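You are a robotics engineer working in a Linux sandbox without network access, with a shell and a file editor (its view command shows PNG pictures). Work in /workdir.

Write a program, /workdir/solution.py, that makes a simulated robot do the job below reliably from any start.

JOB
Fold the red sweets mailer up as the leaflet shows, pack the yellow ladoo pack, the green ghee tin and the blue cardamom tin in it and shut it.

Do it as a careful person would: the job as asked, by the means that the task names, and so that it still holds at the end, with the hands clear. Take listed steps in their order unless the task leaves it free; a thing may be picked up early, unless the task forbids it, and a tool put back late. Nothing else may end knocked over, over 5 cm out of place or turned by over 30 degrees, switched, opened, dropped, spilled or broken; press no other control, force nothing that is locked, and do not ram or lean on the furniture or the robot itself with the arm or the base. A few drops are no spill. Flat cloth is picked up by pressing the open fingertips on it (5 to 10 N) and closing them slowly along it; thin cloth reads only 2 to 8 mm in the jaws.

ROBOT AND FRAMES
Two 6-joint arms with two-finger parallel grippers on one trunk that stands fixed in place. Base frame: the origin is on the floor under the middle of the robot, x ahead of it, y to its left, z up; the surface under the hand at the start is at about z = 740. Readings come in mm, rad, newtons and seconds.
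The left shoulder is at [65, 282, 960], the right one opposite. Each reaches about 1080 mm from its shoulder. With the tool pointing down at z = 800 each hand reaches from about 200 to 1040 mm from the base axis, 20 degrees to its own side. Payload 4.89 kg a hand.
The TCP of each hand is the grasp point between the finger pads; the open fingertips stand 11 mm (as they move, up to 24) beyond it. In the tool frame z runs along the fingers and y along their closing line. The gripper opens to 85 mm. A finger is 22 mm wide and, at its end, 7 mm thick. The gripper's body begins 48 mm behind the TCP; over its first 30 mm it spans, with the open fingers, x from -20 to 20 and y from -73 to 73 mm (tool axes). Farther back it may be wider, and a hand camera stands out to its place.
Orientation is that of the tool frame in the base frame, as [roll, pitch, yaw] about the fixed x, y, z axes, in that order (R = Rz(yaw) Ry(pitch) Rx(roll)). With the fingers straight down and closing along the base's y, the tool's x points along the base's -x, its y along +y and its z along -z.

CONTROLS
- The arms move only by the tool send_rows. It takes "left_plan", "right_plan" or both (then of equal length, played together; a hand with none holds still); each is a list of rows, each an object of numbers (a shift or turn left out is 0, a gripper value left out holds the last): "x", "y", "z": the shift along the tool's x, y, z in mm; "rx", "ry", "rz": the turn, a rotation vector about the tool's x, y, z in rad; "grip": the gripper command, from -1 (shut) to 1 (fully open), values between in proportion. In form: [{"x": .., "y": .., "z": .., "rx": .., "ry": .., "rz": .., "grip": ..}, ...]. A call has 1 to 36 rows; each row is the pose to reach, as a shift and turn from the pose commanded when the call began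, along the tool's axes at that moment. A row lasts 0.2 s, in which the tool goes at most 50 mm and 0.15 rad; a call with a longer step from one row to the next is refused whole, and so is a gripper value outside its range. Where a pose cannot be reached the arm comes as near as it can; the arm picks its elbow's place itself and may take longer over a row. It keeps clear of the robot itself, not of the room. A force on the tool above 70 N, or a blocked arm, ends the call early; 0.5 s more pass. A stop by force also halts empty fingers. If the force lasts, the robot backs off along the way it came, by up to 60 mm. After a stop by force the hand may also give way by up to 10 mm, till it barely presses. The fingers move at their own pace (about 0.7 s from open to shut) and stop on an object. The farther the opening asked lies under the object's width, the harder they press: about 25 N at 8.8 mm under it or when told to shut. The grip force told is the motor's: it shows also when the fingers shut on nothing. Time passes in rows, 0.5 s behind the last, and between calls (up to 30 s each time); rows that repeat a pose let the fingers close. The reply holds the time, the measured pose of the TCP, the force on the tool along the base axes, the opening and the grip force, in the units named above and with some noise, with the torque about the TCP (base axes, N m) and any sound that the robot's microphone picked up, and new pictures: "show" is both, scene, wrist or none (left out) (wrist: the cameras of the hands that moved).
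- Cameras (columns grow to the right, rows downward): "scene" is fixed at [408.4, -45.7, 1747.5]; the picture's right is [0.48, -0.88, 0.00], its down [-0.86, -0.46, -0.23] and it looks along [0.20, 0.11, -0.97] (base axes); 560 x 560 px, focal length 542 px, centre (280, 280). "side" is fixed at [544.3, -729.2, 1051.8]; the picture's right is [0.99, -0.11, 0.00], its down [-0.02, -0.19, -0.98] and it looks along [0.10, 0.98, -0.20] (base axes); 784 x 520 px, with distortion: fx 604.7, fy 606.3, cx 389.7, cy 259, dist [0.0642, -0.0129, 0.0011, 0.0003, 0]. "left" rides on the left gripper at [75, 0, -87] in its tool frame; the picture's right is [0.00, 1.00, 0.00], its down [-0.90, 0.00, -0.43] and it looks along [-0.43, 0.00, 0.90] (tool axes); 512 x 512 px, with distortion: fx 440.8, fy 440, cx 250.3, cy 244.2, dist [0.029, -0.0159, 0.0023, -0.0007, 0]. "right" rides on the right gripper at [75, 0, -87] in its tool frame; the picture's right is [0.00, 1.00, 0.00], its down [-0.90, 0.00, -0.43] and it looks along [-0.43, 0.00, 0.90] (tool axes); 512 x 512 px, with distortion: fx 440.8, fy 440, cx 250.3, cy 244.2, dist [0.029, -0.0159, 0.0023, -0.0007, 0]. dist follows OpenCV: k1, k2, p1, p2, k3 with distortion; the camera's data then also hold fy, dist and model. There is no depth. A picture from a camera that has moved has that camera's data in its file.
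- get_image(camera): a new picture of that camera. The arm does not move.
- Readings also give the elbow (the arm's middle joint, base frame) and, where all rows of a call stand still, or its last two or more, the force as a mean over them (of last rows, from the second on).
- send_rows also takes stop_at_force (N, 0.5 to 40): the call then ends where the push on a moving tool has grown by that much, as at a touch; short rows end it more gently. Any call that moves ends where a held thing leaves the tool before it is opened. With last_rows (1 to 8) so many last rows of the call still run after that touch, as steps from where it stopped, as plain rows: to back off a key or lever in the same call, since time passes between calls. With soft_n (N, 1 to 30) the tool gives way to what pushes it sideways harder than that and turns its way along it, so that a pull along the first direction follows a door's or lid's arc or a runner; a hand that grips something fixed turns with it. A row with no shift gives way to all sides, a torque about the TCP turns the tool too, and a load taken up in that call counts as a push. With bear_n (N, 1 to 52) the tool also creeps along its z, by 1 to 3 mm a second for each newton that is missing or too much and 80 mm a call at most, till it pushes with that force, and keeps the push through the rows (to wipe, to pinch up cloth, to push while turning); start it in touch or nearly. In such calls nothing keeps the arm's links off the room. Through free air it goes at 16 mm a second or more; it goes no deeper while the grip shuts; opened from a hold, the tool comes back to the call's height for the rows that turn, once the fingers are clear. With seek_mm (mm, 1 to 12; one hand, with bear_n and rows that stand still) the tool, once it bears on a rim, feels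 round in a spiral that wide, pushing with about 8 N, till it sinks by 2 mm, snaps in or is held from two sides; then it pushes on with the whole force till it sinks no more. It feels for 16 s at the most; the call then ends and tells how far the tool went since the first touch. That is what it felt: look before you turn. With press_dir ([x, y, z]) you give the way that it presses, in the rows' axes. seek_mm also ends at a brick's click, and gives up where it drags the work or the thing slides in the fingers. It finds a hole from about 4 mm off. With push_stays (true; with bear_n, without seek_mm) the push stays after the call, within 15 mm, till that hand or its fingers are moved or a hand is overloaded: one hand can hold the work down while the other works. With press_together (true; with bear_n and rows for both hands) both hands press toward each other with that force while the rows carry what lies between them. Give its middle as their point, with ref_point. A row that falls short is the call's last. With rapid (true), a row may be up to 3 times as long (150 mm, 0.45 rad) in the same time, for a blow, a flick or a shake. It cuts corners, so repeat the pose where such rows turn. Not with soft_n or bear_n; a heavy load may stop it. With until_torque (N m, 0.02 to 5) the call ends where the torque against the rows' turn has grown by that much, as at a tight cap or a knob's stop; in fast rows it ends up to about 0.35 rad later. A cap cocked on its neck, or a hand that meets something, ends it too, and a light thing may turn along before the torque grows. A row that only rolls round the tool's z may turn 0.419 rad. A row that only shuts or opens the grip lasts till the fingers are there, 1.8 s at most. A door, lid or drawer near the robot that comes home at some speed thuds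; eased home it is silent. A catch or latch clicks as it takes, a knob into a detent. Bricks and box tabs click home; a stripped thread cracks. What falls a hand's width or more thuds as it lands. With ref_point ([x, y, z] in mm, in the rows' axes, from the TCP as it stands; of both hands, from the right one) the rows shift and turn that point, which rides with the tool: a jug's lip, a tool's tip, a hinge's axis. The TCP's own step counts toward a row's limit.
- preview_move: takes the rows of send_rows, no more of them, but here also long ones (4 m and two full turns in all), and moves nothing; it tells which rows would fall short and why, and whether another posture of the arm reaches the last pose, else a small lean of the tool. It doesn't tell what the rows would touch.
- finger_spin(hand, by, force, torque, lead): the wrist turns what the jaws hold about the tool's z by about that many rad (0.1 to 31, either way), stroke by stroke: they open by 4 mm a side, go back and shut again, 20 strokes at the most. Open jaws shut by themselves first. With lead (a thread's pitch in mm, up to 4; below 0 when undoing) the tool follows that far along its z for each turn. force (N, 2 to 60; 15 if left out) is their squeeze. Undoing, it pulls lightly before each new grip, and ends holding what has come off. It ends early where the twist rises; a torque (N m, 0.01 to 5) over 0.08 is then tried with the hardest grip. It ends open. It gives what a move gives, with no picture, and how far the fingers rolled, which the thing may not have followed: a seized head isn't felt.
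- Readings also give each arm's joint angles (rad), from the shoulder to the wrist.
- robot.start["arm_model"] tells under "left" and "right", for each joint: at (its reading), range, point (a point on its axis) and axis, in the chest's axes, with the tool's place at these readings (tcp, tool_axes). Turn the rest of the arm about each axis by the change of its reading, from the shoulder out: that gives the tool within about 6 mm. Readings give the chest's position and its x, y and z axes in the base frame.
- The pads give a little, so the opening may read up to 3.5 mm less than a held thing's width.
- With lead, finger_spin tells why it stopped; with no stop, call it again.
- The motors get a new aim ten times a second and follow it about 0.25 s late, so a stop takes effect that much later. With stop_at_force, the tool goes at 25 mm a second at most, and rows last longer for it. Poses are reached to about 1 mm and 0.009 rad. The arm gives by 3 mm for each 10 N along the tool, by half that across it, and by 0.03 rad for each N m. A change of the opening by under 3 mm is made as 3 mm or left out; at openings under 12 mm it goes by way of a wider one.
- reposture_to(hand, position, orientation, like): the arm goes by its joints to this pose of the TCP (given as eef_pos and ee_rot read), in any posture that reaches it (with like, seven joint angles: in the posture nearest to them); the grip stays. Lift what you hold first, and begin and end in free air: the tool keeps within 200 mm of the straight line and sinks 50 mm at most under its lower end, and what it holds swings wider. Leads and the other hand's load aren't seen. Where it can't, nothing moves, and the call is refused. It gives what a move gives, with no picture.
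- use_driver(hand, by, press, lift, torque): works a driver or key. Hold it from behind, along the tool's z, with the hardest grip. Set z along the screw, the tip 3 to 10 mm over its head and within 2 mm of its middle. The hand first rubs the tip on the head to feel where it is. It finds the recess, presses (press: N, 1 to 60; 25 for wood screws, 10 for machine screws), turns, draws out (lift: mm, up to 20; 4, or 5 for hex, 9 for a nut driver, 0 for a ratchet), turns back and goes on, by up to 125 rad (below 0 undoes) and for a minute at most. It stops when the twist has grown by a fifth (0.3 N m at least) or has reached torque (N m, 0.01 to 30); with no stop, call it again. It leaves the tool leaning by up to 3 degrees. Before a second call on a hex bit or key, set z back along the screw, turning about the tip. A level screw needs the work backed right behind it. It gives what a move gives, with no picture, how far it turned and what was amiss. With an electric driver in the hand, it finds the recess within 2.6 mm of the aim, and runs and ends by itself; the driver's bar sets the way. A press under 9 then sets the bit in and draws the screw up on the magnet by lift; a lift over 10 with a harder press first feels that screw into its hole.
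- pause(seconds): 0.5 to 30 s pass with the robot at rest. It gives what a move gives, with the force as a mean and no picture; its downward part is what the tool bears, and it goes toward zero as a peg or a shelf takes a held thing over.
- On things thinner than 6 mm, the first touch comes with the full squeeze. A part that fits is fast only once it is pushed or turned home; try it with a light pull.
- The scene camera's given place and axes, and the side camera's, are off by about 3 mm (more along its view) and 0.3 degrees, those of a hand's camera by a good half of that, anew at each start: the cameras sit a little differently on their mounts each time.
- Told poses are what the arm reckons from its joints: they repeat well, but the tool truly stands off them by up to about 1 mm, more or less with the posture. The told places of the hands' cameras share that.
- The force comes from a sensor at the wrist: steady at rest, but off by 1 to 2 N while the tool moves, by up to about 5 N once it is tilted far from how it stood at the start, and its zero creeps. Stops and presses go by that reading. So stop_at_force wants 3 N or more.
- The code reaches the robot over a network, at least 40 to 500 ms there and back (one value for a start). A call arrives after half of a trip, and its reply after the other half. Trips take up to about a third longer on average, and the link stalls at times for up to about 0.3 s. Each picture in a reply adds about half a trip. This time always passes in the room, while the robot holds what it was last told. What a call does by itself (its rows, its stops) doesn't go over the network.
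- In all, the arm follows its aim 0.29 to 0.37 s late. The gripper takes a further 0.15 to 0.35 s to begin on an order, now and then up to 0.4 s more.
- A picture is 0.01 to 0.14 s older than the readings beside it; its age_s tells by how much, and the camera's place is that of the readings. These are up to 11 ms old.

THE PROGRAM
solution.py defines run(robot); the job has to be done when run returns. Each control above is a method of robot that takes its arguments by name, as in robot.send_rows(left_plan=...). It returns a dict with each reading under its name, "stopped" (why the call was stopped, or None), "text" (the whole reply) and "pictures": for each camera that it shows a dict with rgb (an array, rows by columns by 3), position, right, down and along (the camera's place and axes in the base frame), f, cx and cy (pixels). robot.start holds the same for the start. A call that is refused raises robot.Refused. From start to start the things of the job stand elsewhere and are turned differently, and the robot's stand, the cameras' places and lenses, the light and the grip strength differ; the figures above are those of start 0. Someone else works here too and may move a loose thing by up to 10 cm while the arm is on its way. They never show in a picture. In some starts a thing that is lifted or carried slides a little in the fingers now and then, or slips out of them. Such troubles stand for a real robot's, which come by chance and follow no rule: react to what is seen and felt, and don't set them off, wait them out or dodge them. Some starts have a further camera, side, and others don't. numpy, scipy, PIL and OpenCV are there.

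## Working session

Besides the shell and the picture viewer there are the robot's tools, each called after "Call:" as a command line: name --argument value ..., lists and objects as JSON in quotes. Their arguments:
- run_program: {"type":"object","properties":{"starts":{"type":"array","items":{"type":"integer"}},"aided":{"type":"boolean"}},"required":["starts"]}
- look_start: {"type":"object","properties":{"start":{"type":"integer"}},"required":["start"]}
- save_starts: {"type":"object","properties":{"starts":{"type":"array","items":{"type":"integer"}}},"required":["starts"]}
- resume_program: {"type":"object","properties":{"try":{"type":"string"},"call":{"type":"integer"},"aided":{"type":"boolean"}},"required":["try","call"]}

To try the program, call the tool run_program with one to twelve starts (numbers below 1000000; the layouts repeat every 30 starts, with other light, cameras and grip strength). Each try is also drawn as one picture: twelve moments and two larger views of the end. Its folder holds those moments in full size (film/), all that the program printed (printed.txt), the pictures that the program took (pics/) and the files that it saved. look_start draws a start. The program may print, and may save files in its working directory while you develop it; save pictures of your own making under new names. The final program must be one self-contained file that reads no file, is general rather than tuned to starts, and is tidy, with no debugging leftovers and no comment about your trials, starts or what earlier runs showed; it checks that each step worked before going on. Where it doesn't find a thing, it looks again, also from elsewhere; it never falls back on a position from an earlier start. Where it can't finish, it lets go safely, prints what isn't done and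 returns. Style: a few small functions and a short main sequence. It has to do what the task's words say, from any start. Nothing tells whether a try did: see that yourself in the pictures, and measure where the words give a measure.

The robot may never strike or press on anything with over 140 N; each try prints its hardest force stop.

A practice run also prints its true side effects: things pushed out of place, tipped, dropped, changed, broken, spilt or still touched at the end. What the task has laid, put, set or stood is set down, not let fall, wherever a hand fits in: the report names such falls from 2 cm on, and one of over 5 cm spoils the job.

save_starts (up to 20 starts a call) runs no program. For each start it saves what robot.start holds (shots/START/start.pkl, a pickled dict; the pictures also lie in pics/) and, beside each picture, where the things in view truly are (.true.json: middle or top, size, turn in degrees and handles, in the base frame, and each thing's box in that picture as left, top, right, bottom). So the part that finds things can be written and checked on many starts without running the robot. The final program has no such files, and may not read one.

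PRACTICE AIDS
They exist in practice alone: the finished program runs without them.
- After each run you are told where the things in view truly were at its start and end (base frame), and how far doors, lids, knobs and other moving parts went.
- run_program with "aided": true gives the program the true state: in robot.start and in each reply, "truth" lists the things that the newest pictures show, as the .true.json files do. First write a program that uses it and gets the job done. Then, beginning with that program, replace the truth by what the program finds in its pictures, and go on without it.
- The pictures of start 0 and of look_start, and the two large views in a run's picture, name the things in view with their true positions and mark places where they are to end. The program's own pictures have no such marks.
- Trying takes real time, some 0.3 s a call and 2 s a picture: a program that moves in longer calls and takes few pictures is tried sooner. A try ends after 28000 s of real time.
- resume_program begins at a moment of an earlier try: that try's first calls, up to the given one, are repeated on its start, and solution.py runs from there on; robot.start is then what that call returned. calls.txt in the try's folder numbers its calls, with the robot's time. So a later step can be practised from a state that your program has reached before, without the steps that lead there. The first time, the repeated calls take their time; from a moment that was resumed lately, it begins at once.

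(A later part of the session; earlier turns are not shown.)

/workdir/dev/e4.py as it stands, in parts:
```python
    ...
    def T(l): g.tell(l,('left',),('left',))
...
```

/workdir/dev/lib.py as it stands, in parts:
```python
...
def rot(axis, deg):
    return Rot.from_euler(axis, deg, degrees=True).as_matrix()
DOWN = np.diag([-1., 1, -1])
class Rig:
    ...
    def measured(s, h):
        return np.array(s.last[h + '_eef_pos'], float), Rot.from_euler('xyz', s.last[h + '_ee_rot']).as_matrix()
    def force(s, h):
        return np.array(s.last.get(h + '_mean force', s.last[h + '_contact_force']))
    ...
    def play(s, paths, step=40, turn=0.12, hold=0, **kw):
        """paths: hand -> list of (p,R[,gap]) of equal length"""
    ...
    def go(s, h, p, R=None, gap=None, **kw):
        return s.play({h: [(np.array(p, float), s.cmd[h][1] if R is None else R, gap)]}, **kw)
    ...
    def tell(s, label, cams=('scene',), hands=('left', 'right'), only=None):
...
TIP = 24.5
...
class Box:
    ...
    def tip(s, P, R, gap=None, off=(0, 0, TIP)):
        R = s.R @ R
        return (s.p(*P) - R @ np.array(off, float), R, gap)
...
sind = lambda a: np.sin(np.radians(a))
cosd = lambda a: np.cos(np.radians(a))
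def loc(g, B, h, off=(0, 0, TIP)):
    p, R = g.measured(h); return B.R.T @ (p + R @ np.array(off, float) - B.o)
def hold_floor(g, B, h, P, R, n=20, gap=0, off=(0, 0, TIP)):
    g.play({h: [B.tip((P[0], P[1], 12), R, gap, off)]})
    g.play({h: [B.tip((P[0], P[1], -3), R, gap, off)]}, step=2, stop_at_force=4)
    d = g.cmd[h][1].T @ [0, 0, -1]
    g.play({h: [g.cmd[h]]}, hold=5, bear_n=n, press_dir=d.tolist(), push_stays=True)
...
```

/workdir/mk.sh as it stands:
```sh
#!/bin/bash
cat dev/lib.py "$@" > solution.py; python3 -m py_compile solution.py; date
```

Call:
run_program --starts '[0]' --aided true

```text
start 0: the program ran to its end; ended at 19 s after 8 calls; force stops 0; side effects: mailer is still touched; picture: runs/009_start0/film.png
truly, at the start (base frame, mm): red sweets mailer middle [600.0, 219.0, 753.0], turned -89.0 degrees; yellow ladoo pack middle [768.0, -110.0, 770.0], turned 34.0 degrees; red sweets mailer inside top [604.0, 219.0, 755.0], turned -89.0 degrees; green ghee tin middle [697.0, 12.0, 770.0], turned 160.0 degrees; blue cardamom tin middle [580.0, -134.0, 767.0], turned -45.0 degrees; red sweets mailer left front ear middle [508.0, 333.0, 753.0], turned to -0.0 degrees (shut 90.0, open 0.0); red sweets mailer front wall middle [509.0, 217.0, 753.0], turned to 0.0 degrees (shut 90.0, open 0.0); red sweets mailer left outer wall middle [597.0, 344.0, 753.0], turned to 0.0 degrees (shut 90.0, open 0.0); red sweets mailer left wall top middle [597.0, 378.0, 753.0], turned to -0.0 degrees (shut 90.0, open 0.0); red sweets mailer left inner wall middle [596.0, 413.0, 753.0], turned to -0.0 degrees (shut 90.0, open 0.0); red sweets mailer left back ear middle [687.0, 336.0, 753.0], turned to 0.0 degrees (shut 90.0,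 open 0.0); red sweets mailer back wall middle [690.0, 220.0, 753.0], turned to -0.0 degrees (shut 90.0, open 0.0); red sweets mailer right front ear middle [512.0, 101.0, 753.0], turned to -0.0 degrees (shut 90.0, open 0.0); red sweets mailer right outer wall middle [602.0, 94.0, 753.0], turned to 0.0 degrees (shut 90.0, open 0.0); pale packing board middle [684.0, 145.0, 746.0], turned -89.0 degrees; red sweets mailer right inner wall middle [603.0, 24.0, 753.0], turned to -0.0 degrees (shut 90.0, open 0.0)
truly, at the end (base frame, mm): red sweets mailer middle [602.0, 219.0, 753.0], turned -89.0 degrees; yellow ladoo pack middle [768.0, -110.0, 770.0], turned 34.0 degrees; red sweets mailer inside top [606.0, 219.0, 755.0], turned -89.0 degrees; green ghee tin middle [697.0, 12.0, 770.0], turned 160.0 degrees; blue cardamom tin middle [580.0, -134.0, 767.0], turned -45.0 degrees; red sweets mailer back wall middle [692.0, 220.0, 753.0], turned to 0.0 degrees (shut 90.0, open 0.0); red sweets mailer front wall middle [512.0, 217.0, 753.0], turned to -0.0 degrees (shut 90.0, open 0.0); pale packing board middle [684.0, 145.0, 746.0], turned -89.0 degrees; red sweets mailer left front ear middle [511.0, 333.0, 753.0], turned to 0.0 degrees (shut 90.0, open 0.0); red sweets mailer left back ear middle [689.0, 336.0, 753.0], turned to 0.0 degrees (shut 90.0, open 0.0); red sweets mailer left outer wall middle [600.0, 344.0, 754.0], turned to 0.0 degrees (shut 90.0, open 0.0); red sweets mailer right back ear middle [693.0, 104.0, 753.0], turned to 0.0 degrees (shut 90.0, open 0.0); red sweets mailer right outer wall middle [604.0, 94.0, 754.0], turned to 0.0 degrees (shut 90.0, open 0.0); red sweets mailer lid middle [781.0, 221.0, 753.0], turned to -0.0 degrees (shut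 90.0, open 0.0); red sweets mailer left wall top middle [599.0, 378.0, 754.0], turned to -0.0 degrees (shut 90.0, open 0.0); red sweets mailer right front ear middle [514.0, 101.0, 753.0], turned to 0.0 degrees (shut 90.0, open 0.0)
truly, parts that move: red sweets mailer left front ear turns from 90 (shut) to 0 (open) degrees: -0 at the start, -0 to -0 on the way, 0 at the end; red sweets mailer front wall turns from 90 (shut) to 0 (open) degrees: 0 at the start, 0 to 0 on the way, -0 at the end; red sweets mailer left outer wall turns from 90 (shut) to 0 (open) degrees: 0 at the start, 0 to 0 on the way, 0 at the end; red sweets mailer left wall top turns from 90 (shut) to 0 (open) degrees: -0 at the start, -0 to -0 on the way, -0 at the end; red sweets mailer left inner wall turns from 90 (shut) to 0 (open) degrees: -0 at the start, -0 to -0 on the way, -0 at the end; red sweets mailer left back ear turns from 90 (shut) to 0 (open) degrees: 0 at the start, 0 to 0 on the way, 0 at the end; red sweets mailer back wall turns from 90 (shut) to 0 (open) degrees: -0 at the start, -0 to -0 on the way, 0 at the end; red sweets mailer right front ear turns from 90 (shut) to 0 (open) degrees: -0 at the start, -0 to -0 on the way, 0 at the end
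  lift [-128.4   27.6   -0.5] -> [-96.   28.4  29.4] [-0.5 -0.2  0. ]
[8] 30: M[602, 219, 753] y-89.0 t0  | L[492.6, 245.4, 805.9] F[-0.5, -0.2, 0.0] g0
```

```bash
cd /workdir && cat > dev/e5.py <<'E'

def run(robot):
    g=Rig(robot); h='right'
    for gap,tests in ((0,[('y',0),('y',15),('y',30),('y',45),('y',55),('x',15),('x',30),('x',45)]),(85,[('y',0),('x',15),('x',30),('y',30)])):
      for ax,a in tests:
        R=rot(ax,-a if ax=='y' else a)@DOWN
        if ax=='y': R=rot('z',90)@R
        if ax=='y' and a>0: R=rot('x',a)@rot('z',-90)@DOWN
        if ax=='y' and a==0: R=rot('z',-90)@DOWN
        n=R.T@[0,0,-1]
        L=24.5 if gap==0 else 11.3; w=7+gap/2
        s=abs(n[0])*11+abs(n[1])*w+n[2]*L
        c=np.array([520,-40,752])-R@[0,0,L]*[1,1,0]
        g.go(h,c+[0,0,s+25],R,gap,hold=3 if a==0 else 0)
        g.go(h,c+[0,0,s+3],R,gap)
        g.go(h,c+[0,0,s-8],R,gap,step=1,stop_at_force=3)
        robot.pause(seconds=0.5)
        p,Rm=g.measured(h); n=Rm.T@[0,0,-1]
        print(gap,ax,a,'n',n.round(3),'support',round(p[2]-752,1),'sharp',round(abs(n[0])*11+abs(n[1])*w+n[2]*L,1),g.force(h))
        g.go(h,c+[0,0,s+25],R,gap)
E
./mk.sh dev/e5.py
```

```text
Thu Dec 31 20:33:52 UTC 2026
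```

Call:
run_program --starts '[0]'

```text
start 0: the program ran to its end; ended at 87 s after 60 calls; force stops 0; side effects: none; picture: runs/010_start0/film.png
truly, at the start (base frame, mm): red sweets mailer middle [600.0, 219.0, 753.0], turned -89.0 degrees; yellow ladoo pack middle [768.0, -110.0, 770.0], turned 34.0 degrees; red sweets mailer inside top [604.0, 219.0, 755.0], turned -89.0 degrees; green ghee tin middle [697.0, 12.0, 770.0], turned 160.0 degrees; blue cardamom tin middle [580.0, -134.0, 767.0], turned -45.0 degrees; red sweets mailer left front ear middle [508.0, 333.0, 753.0], turned to -0.0 degrees (shut 90.0, open 0.0); red sweets mailer front wall middle [509.0, 217.0, 753.0], turned to 0.0 degrees (shut 90.0, open 0.0); red sweets mailer left outer wall middle [597.0, 344.0, 753.0], turned to 0.0 degrees (shut 90.0, open 0.0); red sweets mailer left wall top middle [597.0, 378.0, 753.0], turned to -0.0 degrees (shut 90.0, open 0.0); red sweets mailer left inner wall middle [596.0, 413.0, 753.0], turned to -0.0 degrees (shut 90.0, open 0.0); red sweets mailer left back ear middle [687.0, 336.0, 753.0], turned to 0.0 degrees (shut 90.0, open 0.0); red sweets mailer back wall middle [690.0, 220.0, 753.0], turned to -0.0 degrees (shut 90.0, open 0.0); red sweets mailer right front ear middle [512.0, 101.0, 753.0], turned to -0.0 degrees (shut 90.0, open 0.0); red sweets mailer right outer wall middle [602.0, 94.0, 753.0], turned to 0.0 degrees (shut 90.0, open 0.0); pale packing board middle [684.0, 145.0, 746.0], turned -89.0 degrees; red sweets mailer right inner wall middle [603.0, 24.0, 753.0], turned to -0.0 degrees (shut 90.0, open 0.0)
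truly, at the end (base frame, mm): red sweets mailer middle [600.0, 219.0, 753.0], turned -89.0 degrees; yellow ladoo pack middle [768.0, -110.0, 770.0], turned 34.0 degrees; red sweets mailer inside top [604.0, 219.0, 755.0], turned -89.0 degrees; green ghee tin middle [697.0, 12.0, 770.0], turned 160.0 degrees; blue cardamom tin middle [580.0, -134.0, 767.0], turned -45.0 degrees; red sweets mailer right inner wall middle [603.0, 24.0, 753.0], turned to -0.0 degrees (shut 90.0, open 0.0); red sweets mailer right wall top middle [602.0, 59.0, 753.0], turned to -0.0 degrees (shut 90.0, open 0.0); red sweets mailer right front ear middle [512.0, 101.0, 753.0], turned to -0.0 degrees (shut 90.0, open 0.0); red sweets mailer right outer wall middle [602.0, 94.0, 753.0], turned to 0.0 degrees (shut 90.0, open 0.0); red sweets mailer right back ear middle [691.0, 104.0, 753.0], turned to 0.0 degrees (shut 90.0, open 0.0); pale packing board middle [684.0, 145.0, 746.0], turned -89.0 degrees; red sweets mailer front wall middle [509.0, 217.0, 753.0], turned to 0.0 degrees (shut 90.0, open 0.0); red sweets mailer left front ear middle [508.0, 333.0, 753.0], turned to -0.0 degrees (shut 90.0, open 0.0); red sweets mailer right lid wing middle [782.0, 117.0, 753.0], turned to 0.0 degrees (shut 90.0, open 0.0); red sweets mailer back wall middle [690.0, 220.0, 753.0], turned to -0.0 degrees (shut 90.0, open 0.0); red sweets mailer left outer wall middle [597.0, 344.0, 753.0], turned to 0.0 degrees (shut 90.0, open 0.0)
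truly, parts that move: red sweets mailer left front ear turns from 90 (shut) to 0 (open) degrees: -0 at the start, -0 to -0 on the way, -0 at the end; red sweets mailer front wall turns from 90 (shut) to 0 (open) degrees: 0 at the start, 0 to 0 on the way, 0 at the end; red sweets mailer left outer wall turns from 90 (shut) to 0 (open) degrees: 0 at the start, 0 to 0 on the way, 0 at the end; red sweets mailer left wall top turns from 90 (shut) to 0 (open) degrees: -0 at the start, -0 to -0 on the way, -0 at the end; red sweets mailer left inner wall turns from 90 (shut) to 0 (open) degrees: -0 at the start, -0 to -0 on the way, -0 at the end; red sweets mailer left back ear turns from 90 (shut) to 0 (open) degrees: 0 at the start, 0 to 0 on the way, 0 at the end; red sweets mailer back wall turns from 90 (shut) to 0 (open) degrees: -0 at the start, -0 to -0 on the way, -0 at the end; red sweets mailer right front ear turns from 90 (shut) to 0 (open) degrees: -0 at the start, -0 to -0 on the way, -0 at the end
0 y 0 n [-0.004  0.006  1.   ] support 24.6 sharp 24.6 [-1.1 -0.4  0. ]
0 y 15 n [-0.255 -0.006  0.967] support 26.4 sharp 26.5 [ 0.1 -0.3  0.4]
0 y 30 n [-0.501  0.001  0.865] support 26.5 sharp 26.7 [-0.4 -0.6  0.9]
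0 y 45 n [-0.705  0.003  0.709] support 25.3 sharp 25.2 [ 0.7 -0.9  1.2]
0 y 55 n [-0.822 -0.005  0.569] support 23.1 sharp 23.0 [ 0.6 -0.5  1.5]
0 x 15 n [-0.004 -0.257  0.966] support 24.5 sharp 25.5 [-0.4  0.7  0.6]
0 x 30 n [ 0.002 -0.497  0.868] support 23.3 sharp 24.8 [ 0.2 -0.7  0.9]
0 x 45 n [-0.    -0.709  0.705] support 20.6 sharp 22.2 [ 0.3 -0.3  1.6]
85 y 0 n [ 0.002 -0.     1.   ] support 11.3 sharp 11.3 [-0.7  0.   0.5]
85 x 15 n [ 0.004 -0.261  0.965] support 23.5 sharp 23.9 [ 0.1 -0.2  0.8]
85 x 30 n [-0.002 -0.496  0.869] support 33.3 sharp 34.4 [0.  0.3 1.6]
85 y 30 n [-0.506 -0.001  0.863] support 15.4 sharp 15.4 [-1.2 -0.1  0.2]
```

```bash
cd /workdir
cat > dev/e4.py <<'E'

def run(robot):
    g=Rig(robot); B=Box(600,219,1)
    RH=rot('x',35)@DOWN
    g.play({'left':[B.tip((-140,30,60),DOWN,0)],'right':[B.tip((35,25,60),RH,0)]},hold=2)
    hold_floor(g,B,'right',(35,25),RH,n=25)
    Z=rot('z',-90)@DOWN
    F={'side':(DOWN,0,(-11,0,TIP)),'back':(Z,0,(0,5,TIP)),'inner':(rot('y',-8)@Z,85,(0,-42.5,11.3)),'sidein':(rot('y',4)@DOWN,0,(-11,0,TIP))}
    h='left';Y=26;E=-122
    for name,dz,over,step in [('side',0,4,1.5),('side',0,4,4),('side',1,4,1.5),('side',0,2.5,1.5),('side',0,6,1.5),('sidein',0,4,1.5),('back',0,4,1.5),('back',1,4,1.5),('back',0,4,4),('inner',0,4,1.5),('inner',0,2.5,1.5),('inner',0,4,4)]:
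        R,gap,off=F[name]
        if g.last['left_finger_gap']<gap-5 or Rot.from_matrix(g.cmd[h][1].T@B.R@R).magnitude()>0.3: g.play({h:[B.tip((E-8,Y,30),R,gap,off)]},hold=3)
        g.play({h:[B.tip((E-6,Y,5),R,gap,off)]})
        g.play({h:[B.tip((E-6,Y,-4),R,gap,off)]},step=1,stop_at_force=3)
        z0=loc(g,B,h,off)[2]+dz
        g.play({h:[B.tip((E-5,Y,z0),R,gap,off),B.tip((E+6,Y,z0),R,gap,off)]},step=1,stop_at_force=3)
        X0=loc(g,B,h,off)[0]
        g.play({h:[B.tip((X0+over,Y,z0),R,gap,off)]},step=1,hold=2); f0=g.force(h); l0=loc(g,B,h,off)
        r=-59-X0-over
        g.play({h:[B.tip((-59-r*cosd(a),Y,z0+r*sind(a)),R,gap,off) for a in (6,12)]},step=step,hold=2)
        print(name,dz,over,step,'X0 %.1f z0 %.1f'%(X0,z0),l0.round(1),f0.round(1),'->',loc(g,B,h,off).round(1),g.force(h).round(1))
        E=X0
        g.play({h:[B.tip((E-8,Y,12),R,gap,off)]},step=4,hold=1)
E
./mk.sh dev/e4.py
```

```text
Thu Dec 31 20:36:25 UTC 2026
```

Call:
run_program --starts '[0]' --aided true

```text
start 0: the program ran to its end; ended at 169 s after 78 calls; force stops 0; side effects: mailer is still touched; picture: runs/011_start0/film.png
truly, at the start (base frame, mm): red sweets mailer middle [600.0, 219.0, 753.0], turned -89.0 degrees; yellow ladoo pack middle [768.0, -110.0, 770.0], turned 34.0 degrees; red sweets mailer inside top [604.0, 219.0, 755.0], turned -89.0 degrees; green ghee tin middle [697.0, 12.0, 770.0], turned 160.0 degrees; blue cardamom tin middle [580.0, -134.0, 767.0], turned -45.0 degrees; red sweets mailer left front ear middle [508.0, 333.0, 753.0], turned to -0.0 degrees (shut 90.0, open 0.0); red sweets mailer front wall middle [509.0, 217.0, 753.0], turned to 0.0 degrees (shut 90.0, open 0.0); red sweets mailer left outer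 wall middle [597.0, 344.0, 753.0], turned to 0.0 degrees (shut 90.0, open 0.0); red sweets mailer left wall top middle [597.0, 378.0, 753.0], turned to -0.0 degrees (shut 90.0, open 0.0); red sweets mailer left inner wall middle [596.0, 413.0, 753.0], turned to -0.0 degrees (shut 90.0, open 0.0); red sweets mailer left back ear middle [687.0, 336.0, 753.0], turned to 0.0 degrees (shut 90.0, open 0.0); red sweets mailer back wall middle [690.0, 220.0, 753.0], turned to -0.0 degrees (shut 90.0, open 0.0); red sweets mailer right front ear middle [512.0, 101.0, 753.0], turned to -0.0 degrees (shut 90.0, open 0.0); red sweets mailer right outer wall middle [602.0, 94.0, 753.0], turned to 0.0 degrees (shut 90.0, open 0.0); pale packing board middle [684.0, 145.0, 746.0], turned -89.0 degrees; red sweets mailer right inner wall middle [603.0, 24.0, 753.0], turned to -0.0 degrees (shut 90.0, open 0.0)
truly, at the end (base frame, mm): red sweets mailer middle [601.0, 219.0, 753.0], turned -89.0 degrees; yellow ladoo pack middle [768.0, -110.0, 770.0], turned 34.0 degrees; red sweets mailer inside top [605.0, 219.0, 755.0], turned -89.0 degrees; green ghee tin middle [698.0, 12.0, 770.0], turned 160.0 degrees; blue cardamom tin middle [581.0, -134.0, 767.0], turned -45.0 degrees; red sweets mailer front wall middle [511.0, 217.0, 753.0], turned to -0.0 degrees (shut 90.0, open 0.0); red sweets mailer back wall middle [692.0, 221.0, 753.0], turned to 0.0 degrees (shut 90.0, open 0.0); red sweets mailer left front ear middle [510.0, 334.0, 753.0], turned to 0.0 degrees (shut 90.0, open 0.0); pale packing board middle [685.0, 145.0, 746.0], turned -89.0 degrees; red sweets mailer left back ear middle [688.0, 337.0, 753.0], turned to 0.0 degrees (shut 90.0, open 0.0); red sweets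 mailer left outer wall middle [599.0, 344.0, 753.0], turned to 0.0 degrees (shut 90.0, open 0.0); red sweets mailer right back ear middle [692.0, 105.0, 753.0], turned to 0.0 degrees (shut 90.0, open 0.0); red sweets mailer right outer wall middle [603.0, 94.0, 753.0], turned to 0.0 degrees (shut 90.0, open 0.0); red sweets mailer right front ear middle [514.0, 101.0, 753.0], turned to -0.0 degrees (shut 90.0, open 0.0); red sweets mailer lid middle [780.0, 222.0, 753.0], turned to -0.0 degrees (shut 90.0, open 0.0); red sweets mailer left wall top middle [598.0, 379.0, 753.0], turned to -0.0 degrees (shut 90.0, open 0.0)
truly, parts that move: red sweets mailer left front ear turns from 90 (shut) to 0 (open) degrees: -0 at the start, -0 to -0 on the way, 0 at the end; red sweets mailer front wall turns from 90 (shut) to 0 (open) degrees: 0 at the start, 0 to 0 on the way, -0 at the end; red sweets mailer left outer wall turns from 90 (shut) to 0 (open) degrees: 0 at the start, 0 to 0 on the way, 0 at the end; red sweets mailer left wall top turns from 90 (shut) to 0 (open) degrees: -0 at the start, -0 to -0 on the way, -0 at the end; red sweets mailer left inner wall turns from 90 (shut) to 0 (open) degrees: -0 at the start, -0 to -0 on the way, -0 at the end; red sweets mailer left back ear turns from 90 (shut) to 0 (open) degrees: 0 at the start, 0 to 0 on the way, 0 at the end; red sweets mailer back wall turns from 90 (shut) to 0 (open) degrees: -0 at the start, -0 to -0 on the way, 0 at the end; red sweets mailer right front ear turns from 90 (shut) to 0 (open) degrees: -0 at the start, -0 to -0 on the way, -0 at the end
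side 0 4 1.5 X0 -129.2 z0 -0.4 [-124.5   26.3   -0.7] [-0.6 -0.8  1.6] -> [-122.8   26.5   12.1] [-0.4 -0.5 -0.2]
side 0 4 4 X0 -135.1 z0 -0.5 [-130.3   26.4   -0.7] [-1.4 -0.7  2.9] -> [-128.9   26.7   13.6] [-0.7 -0.4  0. ]
side 1 4 1.5 X0 -137.5 z0 -3.2 [-137.1   26.6   -3.9] [-11.2  -0.3   2.5] -> [-131.4   26.2   12. ] [-0.3  0.  -0.5]
side 0 2.5 1.5 X0 -137.3 z0 -4.7 [-137.2   26.2   -5.1] [-7.2 -1.9  0.8] -> [-133.1   26.4   10.8] [-0.2 -0.8 -0.1]
side 0 6 1.5 X0 -137.4 z0 -4.0 [-137.2   25.8   -4. ] [-18.1  -0.1   7. ] -> [-129.8   26.1   10.9] [-0.2 -0.7 -0.3]
sidein 0 4 1.5 X0 -137.4 z0 -4.0 [-137.3   26.2   -4.9] [-11.2  -0.3   2.8] -> [-131.6   26.1   11.2] [-0.4  0.   0.4]
back 0 4 1.5 X0 -138.0 z0 -4.0 [-137.8   26.5   -4.2] [-11.4  -0.2   2.3] -> [-132.4   26.    11.5] [-0.7 -0.3  0.2]
back 1 4 1.5 X0 -137.6 z0 -3.0 [-137.4   25.9   -2.4] [-12.3   0.4   5.1] -> [-131.8   26.4   11.8] [ 0.1 -0.6  0.1]
back 0 4 4 X0 -137.8 z0 -4.2 [-137.6   26.    -4.7] [-11.2  -2.9   1.2] -> [-132.4   26.3   11.1] [-0.5 -0.8 -0.1]
inner 0 4 1.5 X0 -136.3 z0 -3.6 [-135.7   26.3   -3.8] [-13.1   0.6   1.6] -> [-130.8   26.6   11.3] [-0.6  0.2 -0.1]
inner 0 2.5 1.5 X0 -136.1 z0 -4.3 [-135.9   26.4   -5.2] [-5.5 -0.3  0.2] -> [-131.7   25.7   10.4] [-0.1 -0.4 -0.6]
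inner 0 4 4 X0 -136.2 z0 -4.0 [-135.8   26.    -4.1] [-12.5  -0.4   1.4] -> [-130.4   26.3   11.1] [ 0.1  0.  -0.6]
```

```bash
cd /workdir && cat > dev/e4.py <<'E'

def run(robot):
    g=Rig(robot); B=Box(600,219,1)
    RH=rot('x',35)@DOWN
    g.play({'left':[B.tip((-140,30,60),DOWN,0)],'right':[B.tip((35,25,60),RH,0)]},hold=2)
    hold_floor(g,B,'right',(35,25),RH,n=25)
    Z=rot('z',-90)@DOWN
    F={'side':(DOWN,0,(-11,0,TIP)),'back':(Z,0,(0,5,TIP)),'inner':(rot('y',-8)@Z,85,(0,-42.5,11.3)),'sidein':(rot('y',4)@DOWN,0,(-11,0,TIP))}
    h='left';Y=26;E=-122
    def attempt(name,dz,want,step,angles=(6,12)):
        R,gap,off=F[name]
        if abs(g.last['left_finger_gap']-gap)>5 or Rot.from_matrix(g.cmd[h][1].T@B.R@R).magnitude()>0.3: g.play({h:[B.tip((-127,Y,30),R,gap,off)]},hold=3)
        g.play({h:[B.tip((-126,Y,5),R,gap,off)]})
        g.play({h:[B.tip((-126,Y,-4),R,gap,off)]},step=1,stop_at_force=3)
        z0=loc(g,B,h,off)[2]+dz
        X=-122; fs=[]
        for i in range(8):
            g.play({h:[B.tip((X,Y,z0),R,gap,off)]},step=2,hold=2); f=-g.force(h)[0]; fs.append(round(float(f),1))
            if f>want-1.2: break
            X+=min(2,(want-f)/3)
        l0=loc(g,B,h,off)
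        r=-59-X
        g.play({h:[B.tip((-59-r*cosd(a),Y,z0+r*sind(a)),R,gap,off) for a in angles]},step=step,hold=2)
        print(name,dz,want,step,'X %.1f z0 %.1f'%(X,z0),l0.round(1),fs,'->',loc(g,B,h,off).round(1),g.force(h).round(1))
        return g.force(h)[0]<-2.5
    for name,dz,want,step in [('back',0.3,9,1.5),('back',1,9,1.5),('back',0.3,9,4),('back',0.3,6,1.5),('inner',0.3,9,1.5),('inner',0.3,6,1.5),('inner',0.3,9,4),('side',0.3,9,1.5),('side',0.3,9,4),('side',1,9,1.5),('side',0.3,6,1.5),('side',0.3,13,1.5),('sidein',0.3,9,1.5)]:
        attempt(name,dz,want,step)
        R,gap,off=F[name]
        g.play({h:[B.tip((-128,Y,12),R,gap,off)]},step=4,hold=1)
    for i in range(3):
        if attempt('side',0.3,9,1.5,range(6,31,6)): break
    R,gap,off=F['side']
    P=lambda X,Z: B.tip((X,Y,Z),R,gap,off)
    def T(l): g.tell(l,('left',),('left',))
    T('30')
    if g.T['M front wall']['now']<10: return
    def push(a,h): return P(-59-1.5/sind(a)-(h-1.5)*cosd(a)/sind(a),h)
    g.play({'left':[push(40,30)]},hold=2,step=3);T('40')
    g.play({'left':[push(60,35)]},hold=2,step=8);T('60')
    g.play({'left':[P(-135,12)]},hold=2,step=8);T('rel')
    g.play({'left':[P(-135,3),P(-118,3),push(60,35),push(90,45)]},hold=2,step=8);T('90')
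    g.play({'left':[P(-135,30)]},hold=2,step=8);T('rel')
    g.play({'left':[P(-135,10),push(90,45),P(-44,55),P(-25,50)]},hold=2,step=8);T('120')
    g.play({'left':[P(-44,55),P(-125,45)]},hold=2,step=8);T('rel')
    g.play({'left':[push(90,45),P(-44,55),P(-25,50),P(-10,30)]},hold=2,step=8);T('150')
    g.play({'left':[P(-25,50),P(-44,62),P(-125,55)]},hold=2,step=8);T('rel')
    robot.pause(seconds=10); T('wait')
    g.play({'left':[push(90,55),P(-44,58),P(-25,50),P(-10,30),P(-2,8)]},hold=2,step=8);T('180')
    g.play({'left':[P(-10,30),P(-25,55),P(-44,70),P(-125,65)]},hold=2,step=8);T('rel')
    robot.pause(seconds=20); T('wait')
E
./mk.sh dev/e4.py
```

```text
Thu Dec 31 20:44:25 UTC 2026
```

Call:
run_program --starts '[0]' --aided true

```text
start 0: the program ran to its end; ended at 302 s after 153 calls; force stops 0; side effects: mailer is still touched; picture: runs/012_start0/film.png
truly, at the start (base frame, mm): red sweets mailer middle [600.0, 219.0, 753.0], turned -89.0 degrees; yellow ladoo pack middle [768.0, -110.0, 770.0], turned 34.0 degrees; red sweets mailer inside top [604.0, 219.0, 755.0], turned -89.0 degrees; green ghee tin middle [697.0, 12.0, 770.0], turned 160.0 degrees; blue cardamom tin middle [580.0, -134.0, 767.0], turned -45.0 degrees; red sweets mailer left front ear middle [508.0, 333.0, 753.0], turned to -0.0 degrees (shut 90.0, open 0.0); red sweets mailer front wall middle [509.0, 217.0, 753.0], turned to 0.0 degrees (shut 90.0, open 0.0); red sweets mailer left outer wall middle [597.0, 344.0, 753.0], turned to 0.0 degrees (shut 90.0, open 0.0); red sweets mailer left wall top middle [597.0, 378.0, 753.0], turned to -0.0 degrees (shut 90.0, open 0.0); red sweets mailer left inner wall middle [596.0, 413.0, 753.0],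 turned to -0.0 degrees (shut 90.0, open 0.0); red sweets mailer left back ear middle [687.0, 336.0, 753.0], turned to 0.0 degrees (shut 90.0, open 0.0); red sweets mailer back wall middle [690.0, 220.0, 753.0], turned to -0.0 degrees (shut 90.0, open 0.0); red sweets mailer right front ear middle [512.0, 101.0, 753.0], turned to -0.0 degrees (shut 90.0, open 0.0); red sweets mailer right outer wall middle [602.0, 94.0, 753.0], turned to 0.0 degrees (shut 90.0, open 0.0); pale packing board middle [684.0, 145.0, 746.0], turned -89.0 degrees; red sweets mailer right inner wall middle [603.0, 24.0, 753.0], turned to -0.0 degrees (shut 90.0, open 0.0)
truly, at the end (base frame, mm): red sweets mailer middle [614.0, 219.0, 753.0], turned -90.0 degrees; yellow ladoo pack middle [768.0, -110.0, 770.0], turned 34.0 degrees; red sweets mailer inside top [618.0, 219.0, 755.0], turned -90.0 degrees; green ghee tin middle [697.0, 13.0, 770.0], turned 160.0 degrees; blue cardamom tin middle [580.0, -133.0, 767.0], turned -45.0 degrees; red sweets mailer back wall middle [705.0, 220.0, 753.0], turned to 0.0 degrees (shut 90.0, open 0.0); red sweets mailer front wall middle [552.0, 219.0, 785.0], turned to 84.2 degrees (shut 90.0, open 0.0); pale packing board middle [684.0, 146.0, 746.0], turned -89.0 degrees; red sweets mailer left outer wall middle [613.0, 344.0, 753.0], turned to 0.0 degrees (shut 90.0, open 0.0); red sweets mailer left back ear middle [703.0, 336.0, 754.0], turned to 0.1 degrees (shut 90.0, open 0.0); red sweets mailer left front ear middle [536.0, 329.0, 782.0], turned to -36.9 degrees (shut 90.0, open 0.0); red sweets mailer right outer wall middle [615.0, 94.0, 753.0], turned to 0.0 degrees (shut 90.0, open 0.0); red sweets mailer right back ear middle [704.0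, 104.0, 754.0], turned to 0.1 degrees (shut 90.0, open 0.0); red sweets mailer left wall top middle [613.0, 379.0, 753.0], turned to -0.0 degrees (shut 90.0, open 0.0); red sweets mailer lid middle [794.0, 221.0, 753.0], turned to -0.0 degrees (shut 90.0, open 0.0); red sweets mailer right front ear middle [538.0, 108.0, 782.0], turned to -36.9 degrees (shut 90.0, open 0.0)
truly, parts that move: red sweets mailer left front ear turns from 90 (shut) to 0 (open) degrees: -0 at the start, -77 to -0 on the way, -36.9 at the end; red sweets mailer front wall turns from 90 (shut) to 0 (open) degrees: 0 at the start, 0 to 161 on the way, 84.2 at the end; red sweets mailer left outer wall turns from 90 (shut) to 0 (open) degrees: 0 at the start, 0 to 0.1 on the way, 0 at the end; red sweets mailer left wall top turns from 90 (shut) to 0 (open) degrees: -0 at the start, -0 to -0 on the way, -0 at the end; red sweets mailer left inner wall turns from 90 (shut) to 0 (open) degrees: -0 at the start, -0 to -0 on the way, -0 at the end; red sweets mailer left back ear turns from 90 (shut) to 0 (open) degrees: 0 at the start, 0 to 0.1 on the way, 0.1 at the end; red sweets mailer back wall turns from 90 (shut) to 0 (open) degrees: -0 at the start, -0 to -0 on the way, 0 at the end; red sweets mailer right front ear turns from 90 (shut) to 0 (open) degrees: -0 at the start, -77 to -0 on the way, -36.9 at the end
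 -> [-118.2   26.4   10.3] [-10.2  -0.5  -0.9]
inner 0.3 6 1.5 X -118.4 z0 0.4 [-119.5   25.7    0.2] [0.1, 1.2, 6.1] -> [-118.    25.8   12.2] [-4.4 -0.4 -2.7]
inner 0.3 9 4 X -116.8 z0 0.4 [-119.    26.1    0.3] [0.5, 0.9, 5.4, 9.4] -> [-118.    26.    11.5] [-8.2  0.8 -2.2]
side 0.3 9 1.5 X -117.1 z0 -0.2 [-120.    25.7   -0.4] [0.7, 0.9, 6.3, 9.2] -> [-119.1   25.6   10.4] [-8.8  1.2 -1.6]
side 0.3 9 4 X -116.8 z0 -0.4 [-120.1   26.3   -0.2] [0.6, 1.5, 7.1, 7.2, 9.5] -> [-118.8   26.4   10.3] [-9.7 -0.8 -1.4]
side 1 9 1.5 X -116.9 z0 0.4 [-119.8   26.2    0.4] [0.3, 0.2, 5.6, 8.9] -> [-118.7   26.    10.5] [-7.8 -2.2 -2.2]
side 0.3 6 1.5 X -118.6 z0 -0.1 [-1.196e+02  2.580e+01 -1.000e-01] [0.7, 1.1, 6.7] -> [-116.7   25.8   12.2] [-2.7 -0.4 -1.1]
side 0.3 13 1.5 X -115.0 z0 -0.3 [-119.7   26.1   -0.7] [0.2, -0.5, 5.0, 11.5, 11.6, 13.5] -> [-118.3   26.     9. ] [-12.3   0.9  -0.7]
sidein 0.3 9 1.5 X -116.6 z0 -0.3 [-119.5   25.7   -0.6] [0.4, 1.5, 4.9, 8.4] -> [-118.6   25.8    9.6] [-10.1  -0.7  -1.1]
side 0.3 9 1.5 X -116.9 z0 -0.2 [-119.2   26.2   -0.5] [0.1, 0.3, 5.8, 8.6] -> [-112.7   26.1   27.5] [-11.4  -1.    0.8]
[127] 30: M[603, 219, 753] y-89.0 t0 fw=26 | L[476.2, 243.0, 804.2] F[-11.4, -1.0, 0.8] g0
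[129] 40: M[604, 219, 753] y-89.0 t0 fw=8 | L[494.0, 243.3, 806.3] F[-0.5, -0.4, 0.4] g0
[131] 60: M[604, 219, 753] y-89.0 t0 fw=8 | L[509.6, 243.6, 811.1] F[-0.4, -0.1, 0.3] g0
[133] rel: M[604, 219, 753] y-89.0 t0 fw=8 | L[454.4, 242.5, 788.0] F[0.1, -0.0, 0.2] g0
[135] 90: M[616, 219, 753] y-90.0 t0 fw=75 | L[527.9, 243.6, 821.2] F[-4.0, -1.0, 1.2] g0
[137] rel: M[616, 219, 753] y-90.0 t0 fw=36 | L[454.6, 242.6, 806.2] F[-0.1, 0.2, 1.0] g0
[139] 120: M[615, 219, 753] y-90.0 t0 fw=111 | L[563.5, 244.0, 826.7] F[-3.6, -0.9, 1.7] g0
[141] rel: M[615, 219, 753] y-90.0 t0 fw=57 | L[464.9, 242.6, 821.4] F[0.1, -0.2, 0.5] g0
[143] 150: M[615, 219, 753] y-90.0 t0 fw=139 lfe=-8 rfe=-8 | L[579.6, 244.2, 809.1] F[-4.1, 0.0, 8.2] g0
[145] rel: M[615, 219, 753] y-90.0 t0 fw=72 lfe=-1 rfe=-1 | L[464.1, 242.3, 830.8] F[0.3, -0.3, 0.8] g0
[146] wait: M[615, 219, 753] y-90.0 t0 fw=72 lfe=-1 rfe=-1 | L[464.1, 242.3, 830.8] F[0.3, -0.3, 0.8] g0
[148] 180: M[615, 219, 753] y-90.0 t0 fw=161 lfe=-77 rfe=-77 | L[588.0, 244.4, 793.1] F[-11.8, 0.5, 30.4] g0
[150] rel: M[615, 219, 753] y-90.0 t0 fw=84 lfe=-37 rfe=-37 | L[464.6, 242.5, 841.5] F[0.2, -0.2, 0.5] g0
[151] wait: M[614, 219, 753] y-90.0 t0 fw=84 lfe=-37 rfe=-37 | L[464.6, 242.5, 841.5] F[0.2, -0.2, 0.5] g0
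```

```bash
cd /workdir && head -16 runs/012_start0/printed.txt
```

```text
back 0.3 9 1.5 X -119.3 z0 -0.1 [-121.9   26.4   -0.2] [4.4, 7.2, 7.4, 8.2] -> [-120.1   26.5   10.9] [-6.8 -1.9 -2.4]
back 1 9 1.5 X -107.6 z0 0.6 [-110.2   26.5    2.1] [0.8, 3.4, 3.5, 4.8, 3.6, 3.6, 3.2, 3.4] -> [-106.1   26.7   10.4] [-0.6 -1.  -0.1]
back 0.3 9 4 X -110.8 z0 -0.3 [-111.9   25.6    2.2] [2.1, 3.0, 4.0, 5.3, 5.1, 5.8, 6.0, 6.2] -> [-108.2   25.7   10.2] [-0.3 -0.6 -0.4]
back 0.3 6 1.5 X -118.9 z0 -0.1 [-120.9   26.1   -0.4] [-0.6, 2.8, 5.2] -> [-120.1   26.2   10.3] [-5.8 -0.9 -2.1]
inner 0.3 9 1.5 X -117.1 z0 0.3 [-119.4   26.5    0.4] [0.6, 1.4, 6.3, 8.4] -> [-118.2   26.4   10.3] [-10.2  -0.5  -0.9]
inner 0.3 6 1.5 X -118.4 z0 0.4 [-119.5   25.7    0.2] [0.1, 1.2, 6.1] -> [-118.    25.8   12.2] [-4.4 -0.4 -2.7]
inner 0.3 9 4 X -116.8 z0 0.4 [-119.    26.1    0.3] [0.5, 0.9, 5.4, 9.4] -> [-118.    26.    11.5] [-8.2  0.8 -2.2]
side 0.3 9 1.5 X -117.1 z0 -0.2 [-120.    25.7   -0.4] [0.7, 0.9, 6.3, 9.2] -> [-119.1   25.6   10.4] [-8.8  1.2 -1.6]
side 0.3 9 4 X -116.8 z0 -0.4 [-120.1   26.3   -0.2] [0.6, 1.5, 7.1, 7.2, 9.5] -> [-118.8   26.4   10.3] [-9.7 -0.8 -1.4]
side 1 9 1.5 X -116.9 z0 0.4 [-119.8   26.2    0.4] [0.3, 0.2, 5.6, 8.9] -> [-118.7   26.    10.5] [-7.8 -2.2 -2.2]
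side 0.3 6 1.5 X -118.6 z0 -0.1 [-1.196e+02  2.580e+01 -1.000e-01] [0.7, 1.1, 6.7] -> [-116.7   25.8   12.2] [-2.7 -0.4 -1.1]
side 0.3 13 1.5 X -115.0 z0 -0.3 [-119.7   26.1   -0.7] [0.2, -0.5, 5.0, 11.5, 11.6, 13.5] -> [-118.3   26.     9. ] [-12.3   0.9  -0.7]
sidein 0.3 9 1.5 X -116.6 z0 -0.3 [-119.5   25.7   -0.6] [0.4, 1.5, 4.9, 8.4] -> [-118.6   25.8    9.6] [-10.1  -0.7  -1.1]
side 0.3 9 1.5 X -116.9 z0 -0.2 [-119.2   26.2   -0.5] [0.1, 0.3, 5.8, 8.6] -> [-112.7   26.1   27.5] [-11.4  -1.    0.8]
[127] 30: M[603, 219, 753] y-89.0 t0 fw=26 | L[476.2, 243.0, 804.2] F[-11.4, -1.0, 0.8] g0
[129] 40: M[604, 219, 753] y-89.0 t0 fw=8 | L[494.0, 243.3, 806.3] F[-0.5, -0.4, 0.4] g0
```

```bash
cd /workdir
python3 -c "import mujoco" 2>&1 | tail -1
cat > dev/arm.py <<'E'
import pickle, numpy as np
from scipy.spatial.transform import Rotation as Rot
M = pickle.load(open('/workdir/shots/0/start.pkl','rb'))['arm_model']
J = [0,1,3,4,5,6]
def fk(h,q):
    m=M[h]; R=np.eye(3); t=np.zeros(3); pts=[]; axs=[]
    for k,j in enumerate(J):
        p=np.array(m['point'][j]); a=np.array(m['axis'][j]); a/=np.linalg.norm(a)
        pts.append(R@p+t+[0,0,960]); axs.append(R@a)
        Q=Rot.from_rotvec(a*(q[k]-m['at'][j])).as_matrix()
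        t=t+R@(p-Q@p); R=R@Q
    return R@np.array(m['tcp'])+t+[0,0,960], R@np.array(m['tool_axes']).T, np.array(pts), np.array(axs)
def home(h): return np.array([M[h]['at'][j] for j in J])
def ik(h,p,R,q=None):
    q=home(h) if q is None else q.copy(); lim=np.array([M[h]['range'][j] for j in J])
    for i in range(200):
        p0,R0,pts,axs=fk(h,q)
        e=np.r_[(p-p0)/300,Rot.from_matrix(R@R0.T).as_rotvec()]
        if np.linalg.norm(e)<1e-4: break
        Jm=np.array([np.r_[np.cross(a,p0-c)/300,a] for c,a in zip(pts,axs)]).T
        d=np.linalg.solve(Jm.T@Jm+1e-3*np.eye(6),Jm.T@e); d*=min(1,0.2/np.abs(d).max())
        q=np.clip(q+d,lim[:,0],lim[:,1])
    return q,np.linalg.norm(e)
def spheres(h,q,gap=0):
    p,R,c,a=fk(h,q); s=1 if h=='left' else -1; lat=a[1]*s; out=[]
    def cap(n,A,B,r):
        for t in np.linspace(0,1,max(2,int(np.linalg.norm(B-A)/20))): out.append((n,A+(B-A)*t,r))
    cap('base',c[0]-[0,0,160],c[0],65); cap('shoulder',c[0],c[1],60)
    cap('upper',c[1],c[2]-lat*130,56); cap('elbow',c[2]-lat*130,c[2],58); cap('fore',c[2],c[3],42)
    cap('w1',c[3],c[4],42); W=c[5]+(c[5]-p)/np.linalg.norm(c[5]-p)*100
    cap('w2',c[4]+(c[4]-W)*0.15,W,42); cap('w3',W+(W-c[5])*0.15,p-R[:,2]*110,42)
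    cap('cam',p+R@[45,0,-120],p+R@[84,0,-100],20); cap('box',p+R@[-42,0,-110],p+R@[-42,0,-95],20)
    for y in (1,-1):
        w=55 if gap>40 else 45
        cap('link',p+R@[0,y*w,-70],p+R@[0,y*(55 if gap>40 else 12),-25],20); cap('tip',p+R@[0,y*(gap/2+3),-20],p+R@[0,y*(gap/2+3),5 if gap>40 else 14],11)
    return out
def clearance(A,B):
    a=np.array([s[1] for s in A]);b=np.array([s[1] for s in B])
    d=np.linalg.norm(a[:,None]-b[None],axis=2)-np.array([s[2] for s in A])[:,None]-np.array([s[2] for s in B])[None]
    i,j=np.unravel_index(d.argmin(),d.shape); return round(float(d[i,j])),A[i][0],B[j][0]
def selfclear(S):
    return clearance([s for s in S if s[0] in('base','shoulder','upper')],[s for s in S if s[0] in('w1','w2','w3','cam','box','link','tip')])
E
cat > t1.py <<'E'
import pickle,json,numpy as np
from dev.arm import *
def ray(cam,u,v,z):
    d=np.array(cam['along'])+np.array(cam['right'])*(u-cam['cx'])/cam['f']+np.array(cam['down'])*(v-cam['cy'])/cam['f']
    p=np.array(cam['position']); return p+d*(z-p[2])/d[2]
def dirv(cam,u,v): return np.array(cam['along'])+np.array(cam['right'])*(u-cam['cx'])/cam['f']+np.array(cam['down'])*(v-cam['cy'])/cam['f']
s0=pickle.load(open('shots/0/start.pkl','rb'))['pictures']
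print('plate',ray(s0['scene'],0,392,797).round(),ray(s0['scene'],290,560,797).round())
print('table edge',ray(s0['scene'],0,232,740).round(),ray(s0['scene'],400,450,740).round())
print('leaflet foot',ray(s0['scene'],278,103,742).round(),ray(s0['scene'],470,192,742).round())
# leaflet top right corner from scene (560,43) ~ and its plane from side picture
c=s0['side']; p=np.array(c['position'])
for u,v in ((649,167),(560,318),(710,440)):
    d=dirv(c,u,v)
    for y in (270,-130): print((u,v),y,(p+d*(y-p[1])/d[1]).round())
D=np.diag([-1.,1,-1])
for h in ('left','right'):
  for p in ([270,340,776],[270,190,776],[300,250,776],[405,340,776],[405,580,776],[405,0,776],[860,340,776]):
    for lean in (0,15,30):
        q,e=ik(h,np.array(p,float),Rot.from_euler('y',-lean,degrees=True).as_matrix()@D)
        print(h,p,lean,'err %.3f'%e,selfclear(spheres(h,q))[0],end=' | ')
    print()
E
python3 t1.py
```

```text
plate [201. 389. 797.] [ 206. -174.  797.]
table edge [440. 593. 740.] [ 445. -269.  740.]
leaflet foot [943. 250. 742.] [ 953. -178.  742.]
(649, 167) 270 [1101.  270. 1004.]
(649, 167) -130 [ 878. -130. 1023.]
(560, 318) 270 [957. 270. 738.]
(560, 318) -130 [ 792. -130.  864.]
(710, 440) 270 [1270.  270.  484.]
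(710, 440) -130 [ 979. -130.  711.]
left [270, 340, 776] 0 err 0.118 -4 | left [270, 340, 776] 15 err 0.552 -4 | left [270, 340, 776] 30 err 0.759 -60 | 
left [270, 190, 776] 0 err 0.000 63 | left [270, 190, 776] 15 err 0.000 21 | left [270, 190, 776] 30 err 0.004 2 | 
left [300, 250, 776] 0 err 0.000 46 | left [300, 250, 776] 15 err 0.039 -3 | left [300, 250, 776] 30 err 0.219 2 | 
left [405, 340, 776] 0 err 0.000 102 | left [405, 340, 776] 15 err 0.000 42 | left [405, 340, 776] 30 err 0.036 5 | 
left [405, 580, 776] 0 err 0.000 124 | left [405, 580, 776] 15 err 0.000 72 | left [405, 580, 776] 30 err 0.000 22 | 
left [405, 0, 776] 0 err 0.000 240 | left [405, 0, 776] 15 err 0.000 220 | left [405, 0, 776] 30 err 0.000 206 | 
left [860, 340, 776] 0 err 0.000 281 | left [860, 340, 776] 15 err 0.000 285 | left [860, 340, 776] 30 err 0.000 291 | 
right [270, 340, 776] 0 err 0.000 281 | right [270, 340, 776] 15 err 0.000 283 | right [270, 340, 776] 30 err 0.000 284 | 
right [270, 190, 776] 0 err 0.000 278 | right [270, 190, 776] 15 err 0.000 275 | right [270, 190, 776] 30 err 0.000 273 | 
right [300, 250, 776] 0 err 0.000 283 | right [300, 250, 776] 15 err 0.000 285 | right [300, 250, 776] 30 err 0.000 286 | 
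right [405, 340, 776] 0 err 0.000 280 | right [405, 340, 776] 15 err 0.000 282 | right [405, 340, 776] 30 err 0.000 284 | 
right [405, 580, 776] 0 err 2.939 143 | right [405, 580, 776] 15 err 2.805 143 | right [405, 580, 776] 30 err 1.721 280 | 
right [405, 0, 776] 0 err 0.000 240 | right [405, 0, 776] 15 err 0.000 220 | right [405, 0, 776] 30 err 0.000 206 | 
right [860, 340, 776] 0 err 2.993 150 | right [860, 340, 776] 15 err 2.762 155 | right [860, 340, 776] 30 err 1.644 279 | 
```

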